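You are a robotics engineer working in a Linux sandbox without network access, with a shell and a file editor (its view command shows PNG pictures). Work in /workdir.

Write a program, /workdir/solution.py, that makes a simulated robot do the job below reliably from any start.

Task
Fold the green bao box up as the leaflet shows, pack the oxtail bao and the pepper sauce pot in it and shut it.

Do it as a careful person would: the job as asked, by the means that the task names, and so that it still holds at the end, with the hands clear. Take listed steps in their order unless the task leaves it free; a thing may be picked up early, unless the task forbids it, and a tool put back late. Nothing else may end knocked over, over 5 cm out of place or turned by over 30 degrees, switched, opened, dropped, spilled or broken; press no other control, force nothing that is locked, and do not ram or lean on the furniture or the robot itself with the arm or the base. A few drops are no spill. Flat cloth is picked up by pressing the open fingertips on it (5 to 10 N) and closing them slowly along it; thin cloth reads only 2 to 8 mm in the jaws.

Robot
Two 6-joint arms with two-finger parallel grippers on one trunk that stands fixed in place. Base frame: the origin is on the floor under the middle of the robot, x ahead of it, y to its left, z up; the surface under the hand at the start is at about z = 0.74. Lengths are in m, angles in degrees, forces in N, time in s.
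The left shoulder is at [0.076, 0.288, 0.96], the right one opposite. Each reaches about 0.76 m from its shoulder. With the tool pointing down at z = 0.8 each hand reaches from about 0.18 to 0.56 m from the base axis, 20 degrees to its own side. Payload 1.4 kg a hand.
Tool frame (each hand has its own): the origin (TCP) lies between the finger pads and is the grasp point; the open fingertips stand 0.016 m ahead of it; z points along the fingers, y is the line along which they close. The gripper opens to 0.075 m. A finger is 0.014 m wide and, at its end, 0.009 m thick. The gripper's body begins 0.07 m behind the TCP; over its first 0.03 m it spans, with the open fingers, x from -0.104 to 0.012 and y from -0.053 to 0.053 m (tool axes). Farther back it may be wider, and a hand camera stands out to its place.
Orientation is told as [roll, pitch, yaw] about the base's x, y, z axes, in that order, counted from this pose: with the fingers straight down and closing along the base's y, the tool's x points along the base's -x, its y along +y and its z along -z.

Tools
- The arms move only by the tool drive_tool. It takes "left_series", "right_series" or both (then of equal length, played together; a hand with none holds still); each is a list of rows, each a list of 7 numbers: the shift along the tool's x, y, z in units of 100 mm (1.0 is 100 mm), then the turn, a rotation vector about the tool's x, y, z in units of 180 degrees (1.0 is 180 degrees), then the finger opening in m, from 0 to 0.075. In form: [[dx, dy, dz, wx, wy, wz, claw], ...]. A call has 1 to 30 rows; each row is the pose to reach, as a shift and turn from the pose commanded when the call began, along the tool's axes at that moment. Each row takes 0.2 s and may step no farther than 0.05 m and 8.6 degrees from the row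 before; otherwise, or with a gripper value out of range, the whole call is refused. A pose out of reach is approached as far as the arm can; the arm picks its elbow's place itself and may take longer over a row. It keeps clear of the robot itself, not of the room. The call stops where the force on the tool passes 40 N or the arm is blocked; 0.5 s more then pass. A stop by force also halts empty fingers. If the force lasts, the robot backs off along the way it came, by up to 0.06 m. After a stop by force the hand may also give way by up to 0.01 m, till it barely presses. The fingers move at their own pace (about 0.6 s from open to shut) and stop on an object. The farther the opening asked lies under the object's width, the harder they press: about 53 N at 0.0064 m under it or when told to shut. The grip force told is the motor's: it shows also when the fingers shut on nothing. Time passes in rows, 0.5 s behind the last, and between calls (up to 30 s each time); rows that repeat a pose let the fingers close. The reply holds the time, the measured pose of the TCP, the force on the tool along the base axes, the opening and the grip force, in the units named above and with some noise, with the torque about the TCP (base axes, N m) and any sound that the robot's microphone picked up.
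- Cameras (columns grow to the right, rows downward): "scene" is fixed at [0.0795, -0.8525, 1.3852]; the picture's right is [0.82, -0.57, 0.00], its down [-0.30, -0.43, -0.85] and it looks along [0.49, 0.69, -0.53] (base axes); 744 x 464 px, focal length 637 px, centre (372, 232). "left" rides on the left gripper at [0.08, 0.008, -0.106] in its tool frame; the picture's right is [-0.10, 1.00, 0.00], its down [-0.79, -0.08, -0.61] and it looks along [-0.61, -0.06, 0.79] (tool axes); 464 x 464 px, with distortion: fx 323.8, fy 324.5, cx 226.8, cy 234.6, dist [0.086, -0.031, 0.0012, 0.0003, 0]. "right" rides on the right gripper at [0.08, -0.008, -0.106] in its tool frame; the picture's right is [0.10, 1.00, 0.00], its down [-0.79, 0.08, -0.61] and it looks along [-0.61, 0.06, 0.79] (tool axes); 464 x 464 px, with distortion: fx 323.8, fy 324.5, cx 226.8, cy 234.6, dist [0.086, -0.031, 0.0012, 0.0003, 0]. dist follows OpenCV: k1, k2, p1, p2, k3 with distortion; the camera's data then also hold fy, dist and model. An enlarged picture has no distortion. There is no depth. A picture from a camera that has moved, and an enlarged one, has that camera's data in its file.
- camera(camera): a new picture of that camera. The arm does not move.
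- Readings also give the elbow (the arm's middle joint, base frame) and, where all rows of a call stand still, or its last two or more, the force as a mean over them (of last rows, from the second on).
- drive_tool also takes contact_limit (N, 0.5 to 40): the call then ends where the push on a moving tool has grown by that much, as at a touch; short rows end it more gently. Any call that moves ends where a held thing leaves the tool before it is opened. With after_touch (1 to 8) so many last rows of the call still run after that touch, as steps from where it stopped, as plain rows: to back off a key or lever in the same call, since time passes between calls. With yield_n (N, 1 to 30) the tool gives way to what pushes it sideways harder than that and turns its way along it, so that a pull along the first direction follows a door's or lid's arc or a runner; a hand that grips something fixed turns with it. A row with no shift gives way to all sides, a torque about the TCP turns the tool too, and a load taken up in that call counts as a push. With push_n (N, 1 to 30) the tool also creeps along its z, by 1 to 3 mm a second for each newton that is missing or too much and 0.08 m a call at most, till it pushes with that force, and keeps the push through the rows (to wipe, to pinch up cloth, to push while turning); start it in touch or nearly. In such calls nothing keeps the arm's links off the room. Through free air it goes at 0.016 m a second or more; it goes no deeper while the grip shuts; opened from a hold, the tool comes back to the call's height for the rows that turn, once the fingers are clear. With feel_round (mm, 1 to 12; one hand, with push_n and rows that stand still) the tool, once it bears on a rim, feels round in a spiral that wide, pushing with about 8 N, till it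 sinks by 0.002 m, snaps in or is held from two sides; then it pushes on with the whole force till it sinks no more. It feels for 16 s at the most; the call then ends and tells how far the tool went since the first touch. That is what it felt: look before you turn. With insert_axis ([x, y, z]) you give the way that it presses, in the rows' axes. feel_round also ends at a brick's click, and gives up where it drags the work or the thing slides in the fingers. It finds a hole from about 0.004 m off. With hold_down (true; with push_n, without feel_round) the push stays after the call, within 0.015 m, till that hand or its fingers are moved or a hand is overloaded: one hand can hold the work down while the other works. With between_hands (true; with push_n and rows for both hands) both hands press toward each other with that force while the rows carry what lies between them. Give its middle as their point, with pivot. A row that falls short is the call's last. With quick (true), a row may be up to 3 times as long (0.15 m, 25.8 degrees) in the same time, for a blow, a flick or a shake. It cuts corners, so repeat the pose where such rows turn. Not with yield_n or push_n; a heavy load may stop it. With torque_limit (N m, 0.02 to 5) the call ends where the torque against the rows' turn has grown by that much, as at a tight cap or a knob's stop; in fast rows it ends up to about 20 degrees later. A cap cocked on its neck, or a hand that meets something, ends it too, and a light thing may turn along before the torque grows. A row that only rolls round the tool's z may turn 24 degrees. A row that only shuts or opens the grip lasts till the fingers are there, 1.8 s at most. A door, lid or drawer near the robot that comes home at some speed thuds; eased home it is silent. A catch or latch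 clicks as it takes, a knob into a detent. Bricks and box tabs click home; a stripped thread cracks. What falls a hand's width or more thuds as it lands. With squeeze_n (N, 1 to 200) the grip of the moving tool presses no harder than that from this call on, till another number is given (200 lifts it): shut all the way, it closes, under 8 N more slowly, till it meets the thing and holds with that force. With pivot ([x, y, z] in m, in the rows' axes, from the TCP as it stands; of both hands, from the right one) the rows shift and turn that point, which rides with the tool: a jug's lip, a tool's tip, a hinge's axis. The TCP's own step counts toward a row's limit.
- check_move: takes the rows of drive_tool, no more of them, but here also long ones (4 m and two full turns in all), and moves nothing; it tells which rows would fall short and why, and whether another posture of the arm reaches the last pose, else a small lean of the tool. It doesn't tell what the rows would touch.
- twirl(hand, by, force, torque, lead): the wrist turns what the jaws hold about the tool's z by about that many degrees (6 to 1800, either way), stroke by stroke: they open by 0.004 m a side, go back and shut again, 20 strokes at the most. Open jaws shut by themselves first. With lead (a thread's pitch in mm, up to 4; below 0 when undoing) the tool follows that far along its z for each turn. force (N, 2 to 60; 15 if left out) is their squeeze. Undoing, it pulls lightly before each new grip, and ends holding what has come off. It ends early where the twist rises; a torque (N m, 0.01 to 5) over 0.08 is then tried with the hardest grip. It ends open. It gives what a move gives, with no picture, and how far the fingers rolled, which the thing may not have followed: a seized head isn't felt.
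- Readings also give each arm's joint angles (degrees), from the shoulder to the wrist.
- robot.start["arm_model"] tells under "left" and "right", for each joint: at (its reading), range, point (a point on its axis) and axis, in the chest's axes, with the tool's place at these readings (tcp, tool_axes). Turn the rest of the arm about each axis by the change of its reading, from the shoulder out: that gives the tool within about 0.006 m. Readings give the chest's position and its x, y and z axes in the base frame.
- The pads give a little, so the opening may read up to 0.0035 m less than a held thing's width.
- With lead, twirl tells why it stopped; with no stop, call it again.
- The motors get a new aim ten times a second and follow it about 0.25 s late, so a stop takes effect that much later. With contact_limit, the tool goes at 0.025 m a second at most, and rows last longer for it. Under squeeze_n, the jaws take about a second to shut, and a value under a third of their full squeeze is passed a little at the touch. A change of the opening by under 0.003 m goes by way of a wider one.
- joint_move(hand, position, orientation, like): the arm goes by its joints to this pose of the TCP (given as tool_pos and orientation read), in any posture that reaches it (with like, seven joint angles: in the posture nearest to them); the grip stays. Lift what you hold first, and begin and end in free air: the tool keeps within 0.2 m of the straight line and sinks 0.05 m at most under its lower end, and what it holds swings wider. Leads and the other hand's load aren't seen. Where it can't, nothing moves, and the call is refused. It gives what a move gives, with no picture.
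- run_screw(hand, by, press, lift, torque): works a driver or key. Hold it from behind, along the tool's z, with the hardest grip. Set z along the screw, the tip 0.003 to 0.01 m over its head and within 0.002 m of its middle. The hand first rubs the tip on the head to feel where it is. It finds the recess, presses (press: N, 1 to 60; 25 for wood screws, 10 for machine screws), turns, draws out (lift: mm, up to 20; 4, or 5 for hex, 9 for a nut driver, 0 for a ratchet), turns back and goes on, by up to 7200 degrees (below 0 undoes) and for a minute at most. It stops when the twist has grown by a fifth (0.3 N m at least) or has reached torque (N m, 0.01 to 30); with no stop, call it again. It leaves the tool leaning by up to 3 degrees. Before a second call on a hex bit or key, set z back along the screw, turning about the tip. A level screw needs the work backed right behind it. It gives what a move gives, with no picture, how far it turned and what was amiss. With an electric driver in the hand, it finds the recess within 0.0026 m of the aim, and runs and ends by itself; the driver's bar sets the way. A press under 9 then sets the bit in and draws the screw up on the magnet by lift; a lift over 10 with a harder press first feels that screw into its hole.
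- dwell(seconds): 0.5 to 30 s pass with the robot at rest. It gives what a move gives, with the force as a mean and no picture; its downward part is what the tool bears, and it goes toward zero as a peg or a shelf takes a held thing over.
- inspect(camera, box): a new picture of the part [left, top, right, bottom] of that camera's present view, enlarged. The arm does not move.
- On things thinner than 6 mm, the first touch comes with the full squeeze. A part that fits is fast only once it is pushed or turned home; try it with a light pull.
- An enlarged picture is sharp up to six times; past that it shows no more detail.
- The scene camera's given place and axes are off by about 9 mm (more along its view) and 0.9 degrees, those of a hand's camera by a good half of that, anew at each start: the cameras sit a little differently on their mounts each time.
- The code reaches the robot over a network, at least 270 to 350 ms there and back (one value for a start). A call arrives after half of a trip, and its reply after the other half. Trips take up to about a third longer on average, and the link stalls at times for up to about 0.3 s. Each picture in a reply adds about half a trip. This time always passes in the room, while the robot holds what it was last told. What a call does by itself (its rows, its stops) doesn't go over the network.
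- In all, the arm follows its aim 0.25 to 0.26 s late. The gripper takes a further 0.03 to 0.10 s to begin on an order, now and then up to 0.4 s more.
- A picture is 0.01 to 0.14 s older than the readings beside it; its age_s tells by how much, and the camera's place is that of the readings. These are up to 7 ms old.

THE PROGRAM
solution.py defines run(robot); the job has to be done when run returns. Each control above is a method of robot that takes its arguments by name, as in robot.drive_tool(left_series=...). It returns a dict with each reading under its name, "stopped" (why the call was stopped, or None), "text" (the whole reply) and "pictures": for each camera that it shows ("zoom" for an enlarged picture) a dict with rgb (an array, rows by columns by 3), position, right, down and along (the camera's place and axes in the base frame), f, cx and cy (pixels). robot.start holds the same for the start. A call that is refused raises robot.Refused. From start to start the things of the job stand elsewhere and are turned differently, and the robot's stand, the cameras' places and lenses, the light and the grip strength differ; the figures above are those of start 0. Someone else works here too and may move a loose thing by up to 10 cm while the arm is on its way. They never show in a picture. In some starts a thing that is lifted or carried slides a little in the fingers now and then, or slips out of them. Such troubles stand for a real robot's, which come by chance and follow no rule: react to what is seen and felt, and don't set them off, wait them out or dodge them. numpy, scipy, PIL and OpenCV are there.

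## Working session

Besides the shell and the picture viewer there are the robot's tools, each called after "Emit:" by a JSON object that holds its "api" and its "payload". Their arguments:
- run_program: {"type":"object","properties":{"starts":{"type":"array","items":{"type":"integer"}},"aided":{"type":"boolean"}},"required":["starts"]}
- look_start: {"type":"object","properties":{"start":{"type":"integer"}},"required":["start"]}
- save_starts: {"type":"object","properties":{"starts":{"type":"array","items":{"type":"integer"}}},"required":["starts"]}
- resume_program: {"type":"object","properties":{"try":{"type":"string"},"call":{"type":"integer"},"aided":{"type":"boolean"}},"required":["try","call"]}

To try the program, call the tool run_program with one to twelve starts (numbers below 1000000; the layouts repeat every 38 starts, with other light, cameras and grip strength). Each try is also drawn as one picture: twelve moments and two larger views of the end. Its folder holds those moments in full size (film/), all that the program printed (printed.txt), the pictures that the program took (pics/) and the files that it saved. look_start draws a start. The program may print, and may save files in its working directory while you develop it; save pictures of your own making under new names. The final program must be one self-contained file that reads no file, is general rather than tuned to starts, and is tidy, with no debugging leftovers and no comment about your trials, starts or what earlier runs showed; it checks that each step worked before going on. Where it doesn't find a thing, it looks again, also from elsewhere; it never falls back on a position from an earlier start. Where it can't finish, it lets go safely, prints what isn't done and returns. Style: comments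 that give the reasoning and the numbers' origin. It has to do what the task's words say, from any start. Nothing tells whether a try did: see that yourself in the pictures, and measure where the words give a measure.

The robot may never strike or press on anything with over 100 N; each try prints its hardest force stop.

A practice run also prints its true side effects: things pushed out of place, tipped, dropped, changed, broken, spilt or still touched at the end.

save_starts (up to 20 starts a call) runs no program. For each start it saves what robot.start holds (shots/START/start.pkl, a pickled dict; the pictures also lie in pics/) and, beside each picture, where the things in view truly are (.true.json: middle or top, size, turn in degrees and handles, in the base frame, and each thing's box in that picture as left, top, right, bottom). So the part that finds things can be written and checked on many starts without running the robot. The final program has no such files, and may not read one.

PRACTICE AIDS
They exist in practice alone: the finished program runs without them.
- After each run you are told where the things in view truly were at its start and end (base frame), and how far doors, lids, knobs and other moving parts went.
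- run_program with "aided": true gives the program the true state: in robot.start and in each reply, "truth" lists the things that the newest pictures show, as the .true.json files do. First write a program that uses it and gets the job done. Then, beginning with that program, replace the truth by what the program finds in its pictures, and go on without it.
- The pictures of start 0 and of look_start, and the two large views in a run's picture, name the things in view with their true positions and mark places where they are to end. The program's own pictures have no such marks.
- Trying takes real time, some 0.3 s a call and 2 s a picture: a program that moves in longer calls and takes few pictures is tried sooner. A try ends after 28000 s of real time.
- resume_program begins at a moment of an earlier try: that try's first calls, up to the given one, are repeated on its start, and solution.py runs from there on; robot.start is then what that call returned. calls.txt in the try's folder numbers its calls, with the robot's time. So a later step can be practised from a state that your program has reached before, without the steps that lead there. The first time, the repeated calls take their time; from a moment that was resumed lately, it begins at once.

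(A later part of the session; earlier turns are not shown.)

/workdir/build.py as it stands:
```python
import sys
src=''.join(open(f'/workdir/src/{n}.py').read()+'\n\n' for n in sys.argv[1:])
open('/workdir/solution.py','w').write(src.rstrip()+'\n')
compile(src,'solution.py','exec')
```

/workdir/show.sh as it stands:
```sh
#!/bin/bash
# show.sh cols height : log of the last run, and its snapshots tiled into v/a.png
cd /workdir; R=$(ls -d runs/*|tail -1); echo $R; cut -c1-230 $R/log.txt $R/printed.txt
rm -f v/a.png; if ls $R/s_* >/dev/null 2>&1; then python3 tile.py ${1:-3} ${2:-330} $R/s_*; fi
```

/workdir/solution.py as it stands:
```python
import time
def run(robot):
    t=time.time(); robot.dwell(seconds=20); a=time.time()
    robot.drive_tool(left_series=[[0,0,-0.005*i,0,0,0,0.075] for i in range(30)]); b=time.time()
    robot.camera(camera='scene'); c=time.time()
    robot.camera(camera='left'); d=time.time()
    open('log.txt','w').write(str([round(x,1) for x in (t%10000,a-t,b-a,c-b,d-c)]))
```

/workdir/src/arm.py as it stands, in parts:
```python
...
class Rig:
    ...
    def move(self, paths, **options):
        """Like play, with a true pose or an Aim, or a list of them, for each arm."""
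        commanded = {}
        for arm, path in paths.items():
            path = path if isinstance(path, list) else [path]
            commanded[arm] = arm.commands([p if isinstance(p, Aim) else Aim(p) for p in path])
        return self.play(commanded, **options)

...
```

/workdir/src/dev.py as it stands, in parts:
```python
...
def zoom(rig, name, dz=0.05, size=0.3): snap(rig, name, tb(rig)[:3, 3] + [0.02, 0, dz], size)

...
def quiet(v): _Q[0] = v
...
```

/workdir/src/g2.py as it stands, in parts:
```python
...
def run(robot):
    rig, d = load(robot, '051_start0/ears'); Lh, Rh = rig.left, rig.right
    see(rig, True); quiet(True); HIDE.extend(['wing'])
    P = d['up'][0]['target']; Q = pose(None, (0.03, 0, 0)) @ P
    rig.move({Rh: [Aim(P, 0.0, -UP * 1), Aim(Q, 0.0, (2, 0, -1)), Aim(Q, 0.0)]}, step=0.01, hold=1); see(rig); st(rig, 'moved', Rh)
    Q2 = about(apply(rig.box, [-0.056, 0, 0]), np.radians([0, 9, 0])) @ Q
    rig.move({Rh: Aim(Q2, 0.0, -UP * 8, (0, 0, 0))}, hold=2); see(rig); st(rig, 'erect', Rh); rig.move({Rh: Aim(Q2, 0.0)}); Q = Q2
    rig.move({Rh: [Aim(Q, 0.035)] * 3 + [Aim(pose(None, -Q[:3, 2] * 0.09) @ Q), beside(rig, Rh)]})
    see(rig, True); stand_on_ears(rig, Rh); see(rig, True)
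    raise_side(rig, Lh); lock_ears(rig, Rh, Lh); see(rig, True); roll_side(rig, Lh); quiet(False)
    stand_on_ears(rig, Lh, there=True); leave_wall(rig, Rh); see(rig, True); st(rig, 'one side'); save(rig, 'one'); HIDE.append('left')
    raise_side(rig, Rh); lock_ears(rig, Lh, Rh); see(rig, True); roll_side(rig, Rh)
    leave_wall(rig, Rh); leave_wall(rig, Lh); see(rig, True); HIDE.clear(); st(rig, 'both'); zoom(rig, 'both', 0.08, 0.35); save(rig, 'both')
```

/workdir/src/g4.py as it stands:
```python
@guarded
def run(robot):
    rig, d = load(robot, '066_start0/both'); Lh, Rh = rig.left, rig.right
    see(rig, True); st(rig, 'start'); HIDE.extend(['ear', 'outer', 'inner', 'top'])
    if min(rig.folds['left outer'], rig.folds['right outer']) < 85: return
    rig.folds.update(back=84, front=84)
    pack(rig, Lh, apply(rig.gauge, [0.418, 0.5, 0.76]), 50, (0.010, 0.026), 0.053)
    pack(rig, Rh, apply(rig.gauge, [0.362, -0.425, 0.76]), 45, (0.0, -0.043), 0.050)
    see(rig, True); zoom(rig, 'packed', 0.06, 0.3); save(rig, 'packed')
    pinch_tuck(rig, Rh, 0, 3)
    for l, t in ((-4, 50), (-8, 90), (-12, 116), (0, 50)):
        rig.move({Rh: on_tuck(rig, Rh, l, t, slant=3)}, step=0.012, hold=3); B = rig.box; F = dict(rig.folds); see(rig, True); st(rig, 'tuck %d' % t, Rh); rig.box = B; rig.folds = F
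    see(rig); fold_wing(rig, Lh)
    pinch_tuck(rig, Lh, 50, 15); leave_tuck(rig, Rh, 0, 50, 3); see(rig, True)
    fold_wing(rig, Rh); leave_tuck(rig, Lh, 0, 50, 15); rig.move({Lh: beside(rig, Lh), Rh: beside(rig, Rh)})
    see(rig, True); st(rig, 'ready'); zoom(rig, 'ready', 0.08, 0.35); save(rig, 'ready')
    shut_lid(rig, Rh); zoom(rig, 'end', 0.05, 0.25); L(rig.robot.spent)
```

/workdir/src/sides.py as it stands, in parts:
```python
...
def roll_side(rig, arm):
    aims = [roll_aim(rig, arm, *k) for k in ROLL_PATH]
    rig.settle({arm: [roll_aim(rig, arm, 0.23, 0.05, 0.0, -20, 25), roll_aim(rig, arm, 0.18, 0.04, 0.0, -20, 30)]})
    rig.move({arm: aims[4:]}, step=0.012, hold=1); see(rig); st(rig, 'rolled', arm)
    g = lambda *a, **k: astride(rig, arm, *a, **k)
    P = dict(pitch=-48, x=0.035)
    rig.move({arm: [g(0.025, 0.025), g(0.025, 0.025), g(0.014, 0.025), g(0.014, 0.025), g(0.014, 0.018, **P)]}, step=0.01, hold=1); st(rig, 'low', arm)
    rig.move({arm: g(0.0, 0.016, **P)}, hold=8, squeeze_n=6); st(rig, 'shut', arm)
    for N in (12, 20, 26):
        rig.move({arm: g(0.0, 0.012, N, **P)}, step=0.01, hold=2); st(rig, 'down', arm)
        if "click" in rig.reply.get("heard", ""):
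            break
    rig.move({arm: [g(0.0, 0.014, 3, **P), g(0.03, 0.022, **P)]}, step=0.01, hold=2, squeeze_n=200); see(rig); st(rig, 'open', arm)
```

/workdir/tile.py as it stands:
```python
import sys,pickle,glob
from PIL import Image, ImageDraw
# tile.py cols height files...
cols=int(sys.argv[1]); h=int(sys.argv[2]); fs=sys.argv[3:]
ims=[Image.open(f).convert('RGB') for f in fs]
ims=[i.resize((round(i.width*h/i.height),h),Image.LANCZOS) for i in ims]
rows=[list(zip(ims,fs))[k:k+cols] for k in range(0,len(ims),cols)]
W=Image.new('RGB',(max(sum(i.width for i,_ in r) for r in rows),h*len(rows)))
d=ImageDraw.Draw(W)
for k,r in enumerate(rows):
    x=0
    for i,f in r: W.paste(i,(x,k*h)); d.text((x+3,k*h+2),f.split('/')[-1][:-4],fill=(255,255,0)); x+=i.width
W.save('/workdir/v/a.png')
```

Emit:
{"api": "run_program", "payload": {"starts": [0,1,2,3,4,5], "aided": true}}

```text
start 0: the program ran to its end; ended at 29 s after 4 calls; force stops 0; side effects: none; picture: runs/068_start0/film.png
truly, at the start (base frame, m): green bao box middle [0.37, -0.074, 0.741], turned -84.0 degrees; oxtail bao middle [0.436, 0.278, 0.761], turned 51.0 degrees; green bao box inside top [0.374, -0.074, 0.742], turned -84.0 degrees; pepper sauce pot middle [0.504, -0.331, 0.756], turned -177.0 degrees; green bao box left wall top middle [0.354, 0.085, 0.741], turned to 0.0 degrees (shut 90.0, open 0.0); green bao box left outer wall middle [0.358, 0.049, 0.741], turned to -0.0 degrees (shut 90.0, open 0.0); green bao box left inner wall middle [0.351, 0.12, 0.741], turned to 0.0 degrees (shut 90.0, open 0.0); green bao box left front ear middle [0.272, 0.029, 0.741], turned to -0.0 degrees (shut 90.0, open 0.0); green bao box left back ear middle [0.446, 0.047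, 0.741], turned to 0.0 degrees (shut 90.0, open 0.0); green bao box right wall top middle [0.387, -0.234, 0.741], turned to 0.0 degrees (shut 90.0, open 0.0); green bao box right inner wall middle [0.39, -0.269, 0.741], turned to 0.0 degrees (shut 90.0, open 0.0); green bao box right outer wall middle [0.383, -0.198, 0.741], turned to -0.0 degrees (shut 90.0, open 0.0); green bao box right front ear middle [0.294, -0.196, 0.741], turned to -0.0 degrees (shut 90.0, open 0.0); green bao box front wall middle [0.282, -0.083, 0.741], turned to 0.0 degrees (shut 90.0, open 0.0); green bao box right back ear middle [0.469, -0.178, 0.741], turned to 0.0 degrees (shut 90.0, open 0.0); green bao box back wall middle [0.46, -0.065, 0.741], turned to -0.0 degrees (shut 90.0, open 0.0)
truly, at the end (base frame, m): green bao box middle [0.37, -0.074, 0.741], turned -84.0 degrees; oxtail bao middle [0.436, 0.278, 0.761], turned 51.0 degrees; green bao box inside top [0.374, -0.074, 0.742], turned -84.0 degrees; pepper sauce pot middle [0.504, -0.331, 0.756], turned -177.0 degrees; green bao box left wall top middle [0.354, 0.085, 0.741], turned to 0.0 degrees (shut 90.0, open 0.0); green bao box left outer wall middle [0.358, 0.049, 0.741], turned to -0.0 degrees (shut 90.0, open 0.0); green bao box left inner wall middle [0.351, 0.12, 0.741], turned to 0.0 degrees (shut 90.0, open 0.0); green bao box left front ear middle [0.272, 0.029, 0.741], turned to -0.0 degrees (shut 90.0, open 0.0); green bao box right wall top middle [0.387, -0.234, 0.741], turned to 0.0 degrees (shut 90.0, open 0.0); green bao box right inner wall middle [0.39, -0.269, 0.741], turned to 0.0 degrees (shut 90.0, open 0.0); green bao box right outer wall middle [0.383, -0.198, 0.741], turned to -0.0 degrees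 (shut 90.0, open 0.0); green bao box right front ear middle [0.294, -0.196, 0.741], turned to -0.0 degrees (shut 90.0, open 0.0); green bao box left back ear middle [0.446, 0.047, 0.741], turned to 0.0 degrees (shut 90.0, open 0.0); green bao box front wall middle [0.282, -0.083, 0.741], turned to 0.0 degrees (shut 90.0, open 0.0); green bao box right back ear middle [0.469, -0.178, 0.741], turned to 0.0 degrees (shut 90.0, open 0.0); green bao box back wall middle [0.46, -0.065, 0.741], turned to -0.0 degrees (shut 90.0, open 0.0)
truly, parts that move: green bao box left wall top turns from 90 (shut) to 0 (open) degrees: 0 at the start, 0 to 0 on the way, 0 at the end; green bao box left outer wall turns from 90 (shut) to 0 (open) degrees: -0 at the start, -0 to -0 on the way, -0 at the end; green bao box left inner wall turns from 90 (shut) to 0 (open) degrees: 0 at the start, 0 to 0 on the way, 0 at the end; green bao box left front ear turns from 90 (shut) to 0 (open) degrees: -0 at the start, -0 to -0 on the way, -0 at the end; green bao box left back ear turns from 90 (shut) to 0 (open) degrees: 0 at the start, 0 to 0 on the way, 0 at the end; green bao box right wall top turns from 90 (shut) to 0 (open) degrees: 0 at the start, 0 to 0 on the way, 0 at the end; green bao box right inner wall turns from 90 (shut) to 0 (open) degrees: 0 at the start, 0 to 0 on the way, 0 at the end; green bao box right outer wall turns from 90 (shut) to 0 (open) degrees: -0 at the start, -0 to -0 on the way, -0 at the end

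start 1: the program ran to its end; ended at 29 s after 4 calls; force stops 0; side effects: none; picture: runs/068_start1/film.png
truly, at the start (base frame, m): green bao box middle [0.349, 0.079, 0.741], turned -90.0 degrees; oxtail bao middle [0.521, 0.306, 0.761], turned -117.0 degrees; green bao box inside top [0.353, 0.079, 0.742], turned -90.0 degrees; pepper sauce pot middle [0.292, -0.232, 0.756], turned 165.0 degrees; green bao box right front ear middle [0.26, -0.033, 0.741], turned to -0.0 degrees (shut 90.0, open 0.0); green bao box right outer wall middle [0.348, -0.045, 0.741], turned to -0.0 degrees (shut 90.0, open 0.0); green bao box right wall top middle [0.348, -0.081, 0.741], turned to 0.0 degrees (shut 90.0, open 0.0); green bao box right inner wall middle [0.347, -0.116, 0.741], turned to 0.0 degrees (shut 90.0, open 0.0); green bao box front wall middle [0.26, 0.08, 0.741], turned to 0.0 degrees (shut 90.0, open 0.0); green bao box right back ear middle [0.436, -0.035, 0.741], turned to 0.0 degrees (shut 90.0, open 0.0); green bao box back wall middle [0.438, 0.079, 0.741], turned to -0.0 degrees (shut 90.0, open 0.0); green bao box left front ear middle [0.262, 0.193, 0.741], turned to -0.0 degrees (shut 90.0, open 0.0); green bao box left outer wall middle [0.35, 0.204, 0.741], turned to -0.0 degrees (shut 90.0, open 0.0); green bao box right lid wing middle [0.527, -0.03, 0.741], turned to 0.0 degrees (shut 90.0, open 0.0); green bao box lid middle [0.527, 0.078, 0.741], turned to -0.0 degrees (shut 90.0, open 0.0); green bao box left back ear middle [0.438, 0.192, 0.741], turned to 0.0 degrees (shut 90.0, open 0.0)
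truly, at the end (base frame, m): green bao box middle [0.349, 0.079, 0.741], turned -90.0 degrees; oxtail bao middle [0.521, 0.306, 0.761], turned -117.0 degrees; green bao box inside top [0.353, 0.079, 0.742], turned -90.0 degrees; pepper sauce pot middle [0.292, -0.232, 0.756], turned 165.0 degrees; green bao box right front ear middle [0.26, -0.033, 0.741], turned to -0.0 degrees (shut 90.0, open 0.0); green bao box right outer wall middle [0.348, -0.045, 0.741], turned to -0.0 degrees (shut 90.0, open 0.0); green bao box right wall top middle [0.348, -0.081, 0.741], turned to 0.0 degrees (shut 90.0, open 0.0); green bao box right inner wall middle [0.347, -0.116, 0.741], turned to 0.0 degrees (shut 90.0, open 0.0); green bao box front wall middle [0.26, 0.08, 0.741], turned to 0.0 degrees (shut 90.0, open 0.0); green bao box right back ear middle [0.436, -0.035, 0.741], turned to 0.0 degrees (shut 90.0, open 0.0); green bao box back wall middle [0.438, 0.079, 0.741], turned to -0.0 degrees (shut 90.0, open 0.0); green bao box left front ear middle [0.262, 0.193, 0.741], turned to -0.0 degrees (shut 90.0, open 0.0); green bao box left outer wall middle [0.35, 0.204, 0.741], turned to -0.0 degrees (shut 90.0, open 0.0); green bao box right lid wing middle [0.527, -0.03, 0.741], turned to 0.0 degrees (shut 90.0, open 0.0); green bao box lid middle [0.527, 0.078, 0.741], turned to -0.0 degrees (shut 90.0, open 0.0); green bao box left back ear middle [0.438, 0.192, 0.741], turned to 0.0 degrees (shut 90.0, open 0.0)
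truly, parts that move: green bao box right front ear turns from 90 (shut) to 0 (open) degrees: -0 at the start, -0 to -0 on the way, -0 at the end; green bao box right outer wall turns from 90 (shut) to 0 (open) degrees: -0 at the start, -0 to -0 on the way, -0 at the end; green bao box right wall top turns from 90 (shut) to 0 (open) degrees: 0 at the start, 0 to 0 on the way, 0 at the end; green bao box right inner wall turns from 90 (shut) to 0 (open) degrees: 0 at the start, 0 to 0 on the way, 0 at the end; green bao box front wall turns from 90 (shut) to 0 (open) degrees: 0 at the start, 0 to 0 on the way, 0 at the end; green bao box right back ear turns from 90 (shut) to 0 (open) degrees: 0 at the start, 0 to 0 on the way, 0 at the end; green bao box back wall turns from 90 (shut) to 0 (open) degrees: -0 at the start, -0 to -0 on the way, -0 at the end; green bao box left front ear turns from 90 (shut) to 0 (open) degrees: -0 at the start, -0 to -0 on the way, -0 at the end

start 2: the program ran to its end; ended at 29 s after 4 calls; force stops 0; side effects: none; picture: runs/068_start2/film.png
truly, at the start (base frame, m): green bao box middle [0.45, 0.201, 0.741], turned -93.0 degrees; oxtail bao middle [0.306, 0.426, 0.761], turned -159.0 degrees; green bao box inside top [0.454, 0.2, 0.742], turned -93.0 degrees; pepper sauce pot middle [0.203, -0.131, 0.756], turned -67.0 degrees; green bao box right front ear middle [0.356, 0.093, 0.741], turned to -0.0 degrees (shut 90.0, open 0.0); green bao box left front ear middle [0.369, 0.319, 0.741], turned to -0.0 degrees (shut 90.0, open 0.0); green bao box right inner wall middle [0.439, 0.005, 0.741], turned to 0.0 degrees (shut 90.0, open 0.0); green bao box right wall top middle [0.441, 0.041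, 0.741], turned to 0.0 degrees (shut 90.0, open 0.0); green bao box front wall middle [0.361, 0.206, 0.741], turned to 0.0 degrees (shut 90.0, open 0.0); green bao box right outer wall middle [0.443, 0.076, 0.741], turned to -0.0 degrees (shut 90.0, open 0.0); green bao box left wall top middle [0.459, 0.361, 0.741], turned to 0.0 degrees (shut 90.0, open 0.0); green bao box left outer wall middle [0.457, 0.325, 0.741], turned to -0.0 degrees (shut 90.0, open 0.0); green bao box left inner wall middle [0.461, 0.396, 0.741], turned to 0.0 degrees (shut 90.0, open 0.0); green bao box right back ear middle [0.532, 0.083, 0.741], turned to 0.0 degrees (shut 90.0, open 0.0); green bao box left back ear middle [0.545, 0.309, 0.741], turned to 0.0 degrees (shut 90.0, open 0.0); green bao box back wall middle [0.54, 0.196, 0.741], turned to -0.0 degrees (shut 90.0, open 0.0)
truly, at the end (base frame, m): green bao box middle [0.45, 0.201, 0.741], turned -93.0 degrees; oxtail bao middle [0.306, 0.426, 0.761], turned -159.0 degrees; green bao box inside top [0.454, 0.2, 0.742], turned -93.0 degrees; pepper sauce pot middle [0.203, -0.131, 0.756], turned -67.0 degrees; green bao box right front ear middle [0.356, 0.093, 0.741], turned to -0.0 degrees (shut 90.0, open 0.0); green bao box left front ear middle [0.369, 0.319, 0.741], turned to -0.0 degrees (shut 90.0, open 0.0); green bao box right inner wall middle [0.439, 0.005, 0.741], turned to 0.0 degrees (shut 90.0, open 0.0); green bao box right wall top middle [0.441, 0.041, 0.741], turned to 0.0 degrees (shut 90.0, open 0.0); green bao box right outer wall middle [0.443, 0.076, 0.741], turned to -0.0 degrees (shut 90.0, open 0.0); green bao box front wall middle [0.361, 0.206, 0.741], turned to 0.0 degrees (shut 90.0, open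 0.0); green bao box left wall top middle [0.459, 0.361, 0.741], turned to 0.0 degrees (shut 90.0, open 0.0); green bao box left outer wall middle [0.457, 0.325, 0.741], turned to -0.0 degrees (shut 90.0, open 0.0); green bao box left inner wall middle [0.461, 0.396, 0.741], turned to 0.0 degrees (shut 90.0, open 0.0); green bao box right back ear middle [0.532, 0.083, 0.741], turned to 0.0 degrees (shut 90.0, open 0.0); green bao box left back ear middle [0.545, 0.309, 0.741], turned to 0.0 degrees (shut 90.0, open 0.0); green bao box back wall middle [0.54, 0.196, 0.741], turned to -0.0 degrees (shut 90.0, open 0.0)
truly, parts that move: green bao box right front ear turns from 90 (shut) to 0 (open) degrees: -0 at the start, -0 to -0 on the way, -0 at the end; green bao box left front ear turns from 90 (shut) to 0 (open) degrees: -0 at the start, -0 to -0 on the way, -0 at the end; green bao box right inner wall turns from 90 (shut) to 0 (open) degrees: 0 at the start, 0 to 0 on the way, 0 at the end; green bao box right wall top turns from 90 (shut) to 0 (open) degrees: 0 at the start, 0 to 0 on the way, 0 at the end; green bao box front wall turns from 90 (shut) to 0 (open) degrees: 0 at the start, 0 to 0 on the way, 0 at the end; green bao box right outer wall turns from 90 (shut) to 0 (open) degrees: -0 at the start, -0 to -0 on the way, -0 at the end; green bao box left wall top turns from 90 (shut) to 0 (open) degrees: 0 at the start, 0 to 0 on the way, 0 at the end; green bao box left outer wall turns from 90 (shut) to 0 (open) degrees: -0 at the start, -0 to -0 on the way, -0 at the end

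start 3: the program ran to its end; ended at 29 s after 4 calls; force stops 0; side effects: none; picture: runs/068_start3/film.png
truly, at the start (base frame, m): green bao box middle [0.442, 0.118, 0.741], turned -141.0 degrees; oxtail bao middle [0.327, 0.333, 0.761], turned 0.0 degrees; green bao box inside top [0.445, 0.115, 0.742], turned -141.0 degrees; pepper sauce pot middle [0.503, -0.383, 0.756], turned -145.0 degrees; green bao box front wall middle [0.386, 0.187, 0.741], turned to 0.0 degrees (shut 90.0, open 0.0); green bao box right front ear middle [0.299, 0.115, 0.741], turned to -0.0 degrees (shut 90.0, open 0.0); green bao box right outer wall middle [0.346, 0.04, 0.741], turned to -0.0 degrees (shut 90.0, open 0.0); green bao box left front ear middle [0.475, 0.258, 0.741], turned to -0.0 degrees (shut 90.0, open 0.0); green bao box right wall top middle [0.318, 0.017, 0.741], turned to 0.0 degrees (shut 90.0, open 0.0); green bao box right inner wall middle [0.29, -0.005, 0.741], turned to 0.0 degrees (shut 90.0, open 0.0); green bao box left outer wall middle [0.539, 0.196, 0.741], turned to -0.0 degrees (shut 90.0, open 0.0); green bao box back wall middle [0.499, 0.048, 0.741], turned to -0.0 degrees (shut 90.0, open 0.0); green bao box right back ear middle [0.409, -0.022, 0.741], turned to 0.0 degrees (shut 90.0, open 0.0); green bao box left wall top middle [0.567, 0.219, 0.741], turned to 0.0 degrees (shut 90.0, open 0.0); green bao box left back ear middle [0.586, 0.121, 0.741], turned to 0.0 degrees (shut 90.0, open 0.0); square curry jar middle [0.505, -0.72, 0.79], turned -98.0 degrees
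truly, at the end (base frame, m): green bao box middle [0.442, 0.118, 0.741], turned -141.0 degrees; oxtail bao middle [0.327, 0.333, 0.761], turned 0.0 degrees; green bao box inside top [0.445, 0.115, 0.742], turned -141.0 degrees; pepper sauce pot middle [0.503, -0.383, 0.756], turned -145.0 degrees; green bao box front wall middle [0.386, 0.187, 0.741], turned to 0.0 degrees (shut 90.0, open 0.0); green bao box right front ear middle [0.299, 0.115, 0.741], turned to -0.0 degrees (shut 90.0, open 0.0); green bao box right outer wall middle [0.346, 0.04, 0.741], turned to -0.0 degrees (shut 90.0, open 0.0); green bao box left front ear middle [0.475, 0.258, 0.741], turned to -0.0 degrees (shut 90.0, open 0.0); green bao box right wall top middle [0.318, 0.017, 0.741], turned to 0.0 degrees (shut 90.0, open 0.0); green bao box right inner wall middle [0.29, -0.005, 0.741], turned to 0.0 degrees (shut 90.0, open 0.0); green bao box left outer wall middle [0.539, 0.196, 0.741], turned to -0.0 degrees (shut 90.0, open 0.0); green bao box back wall middle [0.499, 0.048, 0.741], turned to -0.0 degrees (shut 90.0, open 0.0); green bao box right back ear middle [0.409, -0.022, 0.741], turned to 0.0 degrees (shut 90.0, open 0.0); green bao box left wall top middle [0.567, 0.219, 0.741], turned to 0.0 degrees (shut 90.0, open 0.0); square curry jar middle [0.505, -0.72, 0.79], turned -98.0 degrees; green bao box left back ear middle [0.586, 0.121, 0.741], turned to 0.0 degrees (shut 90.0, open 0.0)
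truly, parts that move: green bao box front wall turns from 90 (shut) to 0 (open) degrees: 0 at the start, 0 to 0 on the way, 0 at the end; green bao box right front ear turns from 90 (shut) to 0 (open) degrees: -0 at the start, -0 to -0 on the way, -0 at the end; green bao box right outer wall turns from 90 (shut) to 0 (open) degrees: -0 at the start, -0 to -0 on the way, -0 at the end; green bao box left front ear turns from 90 (shut) to 0 (open) degrees: -0 at the start, -0 to -0 on the way, -0 at the end; green bao box right wall top turns from 90 (shut) to 0 (open) degrees: 0 at the start, 0 to 0 on the way, 0 at the end; green bao box right inner wall turns from 90 (shut) to 0 (open) degrees: 0 at the start, 0 to 0 on the way, 0 at the end; green bao box left outer wall turns from 90 (shut) to 0 (open) degrees: -0 at the start, -0 to -0 on the way, -0 at the end; green bao box back wall turns from 90 (shut) to 0 (open) degrees: -0 at the start, -0 to -0 on the way, -0 at the end

start 4: the program ran to its end; ended at 29 s after 4 calls; force stops 0; side effects: none; picture: runs/068_start4/film.png
truly, at the start (base frame, m): green bao box middle [0.426, -0.018, 0.741], turned -96.0 degrees; oxtail bao middle [0.406, 0.343, 0.761], turned -74.0 degrees; green bao box inside top [0.43, -0.019, 0.742], turned -96.0 degrees; pepper sauce pot middle [0.55, -0.415, 0.756], turned -19.0 degrees; square allspice jar middle [0.595, -0.77, 0.79], turned -82.0 degrees; green bao box right inner wall middle [0.404, -0.212, 0.741], turned to 0.0 degrees (shut 90.0, open 0.0); green bao box left inner wall middle [0.447, 0.176, 0.741], turned to 0.0 degrees (shut 90.0, open 0.0); green bao box right wall top middle [0.408, -0.177, 0.741], turned to 0.0 degrees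 (shut 90.0, open 0.0); green bao box left wall top middle [0.444, 0.141, 0.741], turned to 0.0 degrees (shut 90.0, open 0.0)
truly, at the end (base frame, m): green bao box middle [0.426, -0.018, 0.741], turned -96.0 degrees; oxtail bao middle [0.406, 0.343, 0.761], turned -74.0 degrees; green bao box inside top [0.43, -0.019, 0.742], turned -96.0 degrees; pepper sauce pot middle [0.55, -0.415, 0.756], turned -19.0 degrees; square allspice jar middle [0.595, -0.77, 0.79], turned -82.0 degrees; green bao box right inner wall middle [0.404, -0.212, 0.741], turned to 0.0 degrees (shut 90.0, open 0.0); green bao box left inner wall middle [0.447, 0.176, 0.741], turned to 0.0 degrees (shut 90.0, open 0.0); green bao box right wall top middle [0.408, -0.177, 0.741], turned to 0.0 degrees (shut 90.0, open 0.0); green bao box left wall top middle [0.444, 0.141, 0.741], turned to 0.0 degrees (shut 90.0, open 0.0)
truly, parts that move: green bao box right inner wall turns from 90 (shut) to 0 (open) degrees: 0 at the start, 0 to 0 on the way, 0 at the end; green bao box left inner wall turns from 90 (shut) to 0 (open) degrees: 0 at the start, 0 to 0 on the way, 0 at the end; green bao box right wall top turns from 90 (shut) to 0 (open) degrees: 0 at the start, 0 to 0 on the way, 0 at the end; green bao box left wall top turns from 90 (shut) to 0 (open) degrees: 0 at the start, 0 to 0 on the way, 0 at the end

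start 5: the program ran to its end; ended at 29 s after 4 calls; force stops 0; side effects: none; picture: runs/068_start5/film.png
truly, at the start (base frame, m): green bao box middle [0.39, 0.144, 0.741], turned -82.0 degrees; oxtail bao middle [0.566, 0.375, 0.761], turned -70.0 degrees; green bao box inside top [0.394, 0.144, 0.742], turned -82.0 degrees; pepper sauce pot middle [0.378, -0.193, 0.756], turned -102.0 degrees; green bao box right front ear middle [0.319, 0.019, 0.741], turned to -0.0 degrees (shut 90.0, open 0.0); green bao box right outer wall middle [0.408, 0.021, 0.741], turned to -0.0 degrees (shut 90.0, open 0.0); green bao box right wall top middle [0.413, -0.015, 0.741], turned to 0.0 degrees (shut 90.0, open 0.0); green bao box front wall middle [0.302, 0.131, 0.741], turned to 0.0 degrees (shut 90.0, open 0.0); green bao box right inner wall middle [0.418, -0.05, 0.741], turned to 0.0 degrees (shut 90.0, open 0.0); green bao box right back ear middle [0.493, 0.044, 0.741], turned to 0.0 degrees (shut 90.0, open 0.0); green bao box left front ear middle [0.287, 0.244, 0.741], turned to -0.0 degrees (shut 90.0, open 0.0); green bao box back wall middle [0.479, 0.157, 0.741], turned to -0.0 degrees (shut 90.0, open 0.0); green bao box left inner wall middle [0.362, 0.338, 0.741], turned to 0.0 degrees (shut 90.0, open 0.0); green bao box left outer wall middle [0.372, 0.267, 0.741], turned to -0.0 degrees (shut 90.0, open 0.0); green bao box right lid wing middle [0.582, 0.063, 0.741], turned to 0.0 degrees (shut 90.0, open 0.0); green bao box left wall top middle [0.367, 0.303, 0.741], turned to 0.0 degrees (shut 90.0, open 0.0)
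truly, at the end (base frame, m): green bao box middle [0.39, 0.144, 0.741], turned -82.0 degrees; oxtail bao middle [0.566, 0.375, 0.761], turned -70.0 degrees; green bao box inside top [0.394, 0.144, 0.742], turned -82.0 degrees; pepper sauce pot middle [0.378, -0.193, 0.756], turned -102.0 degrees; green bao box right front ear middle [0.319, 0.019, 0.741], turned to -0.0 degrees (shut 90.0, open 0.0); green bao box right outer wall middle [0.408, 0.021, 0.741], turned to -0.0 degrees (shut 90.0, open 0.0); green bao box right wall top middle [0.413, -0.015, 0.741], turned to 0.0 degrees (shut 90.0, open 0.0); green bao box front wall middle [0.302, 0.131, 0.741], turned to 0.0 degrees (shut 90.0, open 0.0); green bao box right inner wall middle [0.418, -0.05, 0.741], turned to 0.0 degrees (shut 90.0, open 0.0); green bao box right back ear middle [0.493, 0.044, 0.741], turned to 0.0 degrees (shut 90.0, open 0.0); green bao box left front ear middle [0.287, 0.244, 0.741], turned to -0.0 degrees (shut 90.0, open 0.0); green bao box back wall middle [0.479, 0.157, 0.741], turned to -0.0 degrees (shut 90.0, open 0.0); green bao box left outer wall middle [0.372, 0.267, 0.741], turned to -0.0 degrees (shut 90.0, open 0.0); green bao box left inner wall middle [0.362, 0.338, 0.741], turned to 0.0 degrees (shut 90.0, open 0.0); green bao box right lid wing middle [0.582, 0.063, 0.741], turned to 0.0 degrees (shut 90.0, open 0.0); green bao box left wall top middle [0.367, 0.303, 0.741], turned to 0.0 degrees (shut 90.0, open 0.0)
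truly, parts that move: green bao box right front ear turns from 90 (shut) to 0 (open) degrees: -0 at the start, -0 to -0 on the way, -0 at the end; green bao box right outer wall turns from 90 (shut) to 0 (open) degrees: -0 at the start, -0 to -0 on the way, -0 at the end; green bao box right wall top turns from 90 (shut) to 0 (open) degrees: 0 at the start, 0 to 0 on the way, 0 at the end; green bao box front wall turns from 90 (shut) to 0 (open) degrees: 0 at the start, 0 to 0 on the way, 0 at the end; green bao box right inner wall turns from 90 (shut) to 0 (open) degrees: 0 at the start, 0 to 0 on the way, 0 at the end; green bao box right back ear turns from 90 (shut) to 0 (open) degrees: 0 at the start, 0 to 0 on the way, 0 at the end; green bao box left front ear turns from 90 (shut) to 0 (open) degrees: -0 at the start, -0 to -0 on the way, -0 at the end; green bao box back wall turns from 90 (shut) to 0 (open) degrees: -0 at the start, -0 to -0 on the way, -0 at the end
```

```bash
cd /workdir; for d in $(ls -d runs/*|tail -6); do echo $d $(cat $d/log.txt); done
```

```text
runs/068_start0 [6817.4, 13.2, 5.3, 1.8, 1.5]
runs/068_start1 [6845.0, 16.3, 7.3, 1.8, 1.5]
runs/068_start2 [6817.2, 17.6, 6.3, 1.6, 1.2]
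runs/068_start3 [6844.2, 15.9, 5.8, 2.0, 1.4]
runs/068_start4 [6817.1, 13.5, 7.3, 1.7, 1.2]
runs/068_start5 [6815.3, 13.6, 5.6, 1.7, 1.4]
```

```bash
cd /workdir; ls runs/067_start0; sed -n 236,275p runs/067_start0/calls.txt | cut -c1-150 > /tmp/a; sed -n 236,275p runs/066_start0/calls.txt | cut -c1-60 > /tmp/b; paste /tmp/b /tmp/a | cut -c1-200
```

```text
calls.txt
film
film.png
log.txt
pics
printed.txt
solution.py
236 538.8 s drive_tool	236 538.8 s drive_tool
237 539.1 s camera	237 539.1 s camera
238 543.4 s drive_tool	238 543.4 s drive_tool
239 545.0 s drive_tool	239 545.0 s drive_tool
240 546.5 s drive_tool	240 546.5 s drive_tool
241 549.8 s drive_tool	241 549.8 s drive_tool
242 550.1 s camera	242 550.1 s camera
243 554.2 s drive_tool	243 554.2 s drive_tool
244 556.5 s drive_tool	244 556.5 s drive_tool
245 559.5 s drive_tool	245 559.5 s drive_tool
246 559.9 s camera	246 559.9 s camera
247 564.1 s drive_tool	247 564.1 s drive_tool
248 566.0 s drive_tool	248 566.0 s drive_tool
249 568.1 s drive_tool	249 568.1 s drive_tool
250 569.5 s drive_tool	250 569.5 s drive_tool
251 572.1 s drive_tool	251 572.1 s drive_tool
252 573.8 s drive_tool	252 573.8 s drive_tool
253 575.6 s drive_tool	253 575.6 s drive_tool
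254 580.8 s drive_tool	254 580.8 s drive_tool
255 583.1 s drive_tool	255 583.1 s drive_tool
256 585.8 s drive_tool	256 585.8 s drive_tool
257 588.7 s drive_tool	257 588.7 s drive_tool
258 590.4 s drive_tool	258 590.4 s drive_tool
259 595.1 s drive_tool	259 594.9 s drive_tool
260 595.4 s camera	260 595.3 s camera
261 599.3 s drive_tool	261 599.1 s drive_tool
262 604.6 s drive_tool	262 604.4 s drive_tool
263 607.0 s drive_tool	263 606.2 s drive_tool
264 609.7 s drive_tool	264 608.9 s drive_tool
265 612.2 s drive_tool	265 611.3 s drive_tool
266 614.2 s drive_tool	266 613.4 s drive_tool
267 617.9 s drive_tool	267 617.1 s drive_tool
268 620.0 s drive_tool	268 619.1 s drive_tool
269 623.2 s drive_tool	269 622.2 s drive_tool
270 628.3 s drive_tool	270 627.4 s drive_tool
271 628.6 s camera	271 627.5 s camera
272 632.7 s drive_tool	272 631.6 s drive_tool
273 634.6 s drive_tool	273 633.5 s drive_tool
274 636.5 s drive_tool	274 635.3 s drive_tool
275 637.9 s drive_tool	275 636.8 s drive_tool
```

```bash
cd /workdir && python3 - <<'EOF'
s=open('src/sides.py').read()
old=s[s.index("    rig.move({arm: [g(0.025, 0.025), g(0.025"):s.index("    rig.move({arm: [g(0.0, 0.014, 3")]
new='''    rig.move({arm: g(0.040, 0.025, y=0.100)}, step=0.01)
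    rig.move({arm: g(0.024, 0.025)}, hold=2)
    rig.move({arm: g(0.024, 0.016, y=0.1005, **P)}, step=0.01, hold=1); st(rig, 'low', arm)
    rig.move({arm: g(0.0, 0.016, **P)}, hold=9, squeeze_n=6); st(rig, 'shut', arm)
    rig.move({arm: [g(0.0, 0.012, N, **P) for N in (12, 20, 20, 26)]}, step=0.008, hold=2); st(rig, 'down', arm)
'''
s=s.replace(old,new)
s=s.replace("rig.move({arm: [g(0.0, 0.014, 3, **P), g(0.03, 0.022, **P)]}, step=0.01, hold=2, squeeze_n=200)","rig.move({arm: [g(0.0, 0.014, 3, **P), g(0.03, 0.022, y=0.1035, **P)]}, step=0.01, hold=2, squeeze_n=200)")
open('src/sides.py','w').write(s)
a=open('src/g2.py').read(); b=open('src/g4.py').read()
a=a.replace("quiet(False)\n","\n").replace("HIDE.append('left')","").replace("zoom(rig, 'both', 0.08, 0.35); ","").replace("HIDE.clear(); st(rig, 'both')","quiet(False)")
open('src/g5.py','w').write(a+b[b.index("    see(rig, True); st(rig, 'start')"):])
EOF
python3 build.py base model vision0 arm calib dev see0 fold move walls ears sides lid g5; tail -28 solution.py | cut -c1-150
```

```text
@guarded
def run(robot):
    rig, d = load(robot, '051_start0/ears'); Lh, Rh = rig.left, rig.right
    see(rig, True); quiet(True); HIDE.extend(['wing'])
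    P = d['up'][0]['target']; Q = pose(None, (0.03, 0, 0)) @ P
    rig.move({Rh: [Aim(P, 0.0, -UP * 1), Aim(Q, 0.0, (2, 0, -1)), Aim(Q, 0.0)]}, step=0.01, hold=1); see(rig); st(rig, 'moved', Rh)
    Q2 = about(apply(rig.box, [-0.056, 0, 0]), np.radians([0, 9, 0])) @ Q
    rig.move({Rh: Aim(Q2, 0.0, -UP * 8, (0, 0, 0))}, hold=2); see(rig); st(rig, 'erect', Rh); rig.move({Rh: Aim(Q2, 0.0)}); Q = Q2
    rig.move({Rh: [Aim(Q, 0.035)] * 3 + [Aim(pose(None, -Q[:3, 2] * 0.09) @ Q), beside(rig, Rh)]})
    see(rig, True); stand_on_ears(rig, Rh); see(rig, True)
    raise_side(rig, Lh); lock_ears(rig, Rh, Lh); see(rig, True); roll_side(rig, Lh); 
    stand_on_ears(rig, Lh, there=True); leave_wall(rig, Rh); see(rig, True); st(rig, 'one side'); save(rig, 'one'); 
    raise_side(rig, Rh); lock_ears(rig, Lh, Rh); see(rig, True); roll_side(rig, Rh)
    leave_wall(rig, Rh); leave_wall(rig, Lh); see(rig, True); quiet(False); save(rig, 'both')
    see(rig, True); st(rig, 'start'); HIDE.extend(['ear', 'outer', 'inner', 'top'])
    if min(rig.folds['left outer'], rig.folds['right outer']) < 85: return
    rig.folds.update(back=84, front=84)
    pack(rig, Lh, apply(rig.gauge, [0.418, 0.5, 0.76]), 50, (0.010, 0.026), 0.053)
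    pack(rig, Rh, apply(rig.gauge, [0.362, -0.425, 0.76]), 45, (0.0, -0.043), 0.050)
    see(rig, True); zoom(rig, 'packed', 0.06, 0.3); save(rig, 'packed')
    pinch_tuck(rig, Rh, 0, 3)
    for l, t in ((-4, 50), (-8, 90), (-12, 116), (0, 50)):
        rig.move({Rh: on_tuck(rig, Rh, l, t, slant=3)}, step=0.012, hold=3); B = rig.box; F = dict(rig.folds); see(rig, True); st(rig, 'tuck %d' % t, 
    see(rig); fold_wing(rig, Lh)
    pinch_tuck(rig, Lh, 50, 15); leave_tuck(rig, Rh, 0, 50, 3); see(rig, True)
    fold_wing(rig, Rh); leave_tuck(rig, Lh, 0, 50, 15); rig.move({Lh: beside(rig, Lh), Rh: beside(rig, Rh)})
    see(rig, True); st(rig, 'ready'); zoom(rig, 'ready', 0.08, 0.35); save(rig, 'ready')
    shut_lid(rig, Rh); zoom(rig, 'end', 0.05, 0.25); L(rig.robot.spent)
```

Emit:
{"api": "resume_program", "payload": {"try": "051_start0", "call": 236, "aided": true}}

```text
start 0: the program ran to its end; ended at 752 s after 80 calls; force stops 0; side effects: none; picture: runs/069_start0/film.png
truly, at the start (base frame, m): green bao box middle [0.37, -0.074, 0.741], turned -84.0 degrees; oxtail bao middle [0.436, 0.278, 0.761], turned 51.0 degrees; green bao box inside top [0.374, -0.074, 0.742], turned -84.0 degrees; pepper sauce pot middle [0.504, -0.331, 0.756], turned -177.0 degrees; green bao box left wall top middle [0.354, 0.085, 0.741], turned to 0.0 degrees (shut 90.0, open 0.0); green bao box left outer wall middle [0.358, 0.049, 0.741], turned to -0.0 degrees (shut 90.0, open 0.0); green bao box left inner wall middle [0.351, 0.12, 0.741], turned to 0.0 degrees (shut 90.0, open 0.0); green bao box left front ear middle [0.272, 0.029, 0.741], turned to -0.0 degrees (shut 90.0, open 0.0); green bao box left back ear middle [0.446, 0.047, 0.741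], turned to 0.0 degrees (shut 90.0, open 0.0); green bao box right wall top middle [0.387, -0.234, 0.741], turned to 0.0 degrees (shut 90.0, open 0.0); green bao box right inner wall middle [0.39, -0.269, 0.741], turned to 0.0 degrees (shut 90.0, open 0.0); green bao box right outer wall middle [0.383, -0.198, 0.741], turned to -0.0 degrees (shut 90.0, open 0.0); green bao box right front ear middle [0.294, -0.196, 0.741], turned to -0.0 degrees (shut 90.0, open 0.0); green bao box front wall middle [0.282, -0.083, 0.741], turned to 0.0 degrees (shut 90.0, open 0.0); green bao box right back ear middle [0.469, -0.178, 0.741], turned to 0.0 degrees (shut 90.0, open 0.0); green bao box back wall middle [0.46, -0.065, 0.741], turned to -0.0 degrees (shut 90.0, open 0.0)
truly, at the end (base frame, m): green bao box middle [0.412, -0.001, 0.741], turned -91.0 degrees; oxtail bao middle [0.42, 0.025, 0.763], turned -89.0 degrees; green bao box inside top [0.416, -0.001, 0.742], turned -91.0 degrees; pepper sauce pot middle [0.409, -0.055, 0.758], turned -129.0 degrees; green bao box right lid wing middle [0.481, -0.11, 0.863], turned to 1.2 degrees (shut 90.0, open 0.0); green bao box left lid wing middle [0.484, 0.106, 0.863], turned to 0.6 degrees (shut 90.0, open 0.0); green bao box tuck flap middle [0.495, -0.002, 0.946], turned to -0.9 degrees (shut 90.0, open 0.0); green bao box left wall top middle [0.413, 0.088, 0.808], turned to 85.4 degrees (shut 90.0, open 0.0); green bao box right wall top middle [0.411, -0.09, 0.808], turned to 86.2 degrees (shut 90.0, open 0.0); green bao box lid middle [0.483, -0.002, 0.862], turned to -1.5 degrees (shut 90.0, open 0.0); green bao box left outer wall middle [0.413, 0.09, 0.775], turned to 89.6 degrees (shut 90.0, open 0.0);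 green bao box left front ear middle [0.379, 0.088, 0.775], turned to 89.5 degrees (shut 90.0, open 0.0); green bao box left inner wall middle [0.413, 0.085, 0.775], turned to 94.0 degrees (shut 90.0, open 0.0); green bao box left back ear middle [0.448, 0.087, 0.775], turned to 89.5 degrees (shut 90.0, open 0.0); green bao box right back ear middle [0.446, -0.09, 0.775], turned to 89.5 degrees (shut 90.0, open 0.0); green bao box right outer wall middle [0.411, -0.092, 0.775], turned to 89.6 degrees (shut 90.0, open 0.0)
truly, parts that move: green bao box left wall top turns from 90 (shut) to 0 (open) degrees: 0 at the start, 0 to 87.7 on the way, 85.4 at the end; green bao box left outer wall turns from 90 (shut) to 0 (open) degrees: -0 at the start, -0 to 90.4 on the way, 89.6 at the end; green bao box left inner wall turns from 90 (shut) to 0 (open) degrees: 0 at the start, 0 to 136.7 on the way, 94 at the end; green bao box left front ear turns from 90 (shut) to 0 (open) degrees: -0 at the start, -0 to 90 on the way, 89.5 at the end; green bao box left back ear turns from 90 (shut) to 0 (open) degrees: 0 at the start, 0 to 90 on the way, 89.5 at the end; green bao box right wall top turns from 90 (shut) to 0 (open) degrees: 0 at the start, 0 to 86.2 on the way, 86.2 at the end; green bao box right inner wall turns from 90 (shut) to 0 (open) degrees: 0 at the start, 0 to 133.9 on the way, 93.2 at the end; green bao box right outer wall turns from 90 (shut) to 0 (open) degrees: -0 at the start, -2.4 to 90.4 on the way, 89.6 at the end
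```

```bash
cd /workdir && ./show.sh 2 450
```

```text
runs/069_start0
resume left off by [0.0004, 0.3455]
resume right off by [0.0014, 0.4178]
   #267 drive_tool None {'heard': 'click, click'}
== saved one at call 272
   #294 drive_tool None {'heard': 'click, click'}
== saved both at call 297
#298 start bw=84 fw=85 lbe=90 lfe=90 liw=94 low=90 lwt=85 rbe=90 rfe=90 riw=93 row=90 rwt=86 box [409, -3] 0.9
grip 0.0524 [-0.51, -0.33, 0.24]
carried 0.0524
#304 set down l [8, 26, 13] F [2, -1, 1] w 52.4 7.1 bw=84 fw=85 l=-7 box [409, -3] 1.0 TILT 2
grip 0.0482 [0.22, -0.01, -0.43]
carried 0.0476
#311 set down r [-1, -41, 23] F [-4, -3, 6] w 46.9 8.3 bw=84 fw=85 l=-6 box [412, -1] -0.6
== saved packed at call 315
   #316 drive_tool None {'right hand out of reach, approached as far as the arm can': 'row 8 (row 8: joint 4, 5 at its end (1 is at the shoulder); short by 0.006 m and 3.0 degrees)'}
FAILURE a pose was out of reach
```

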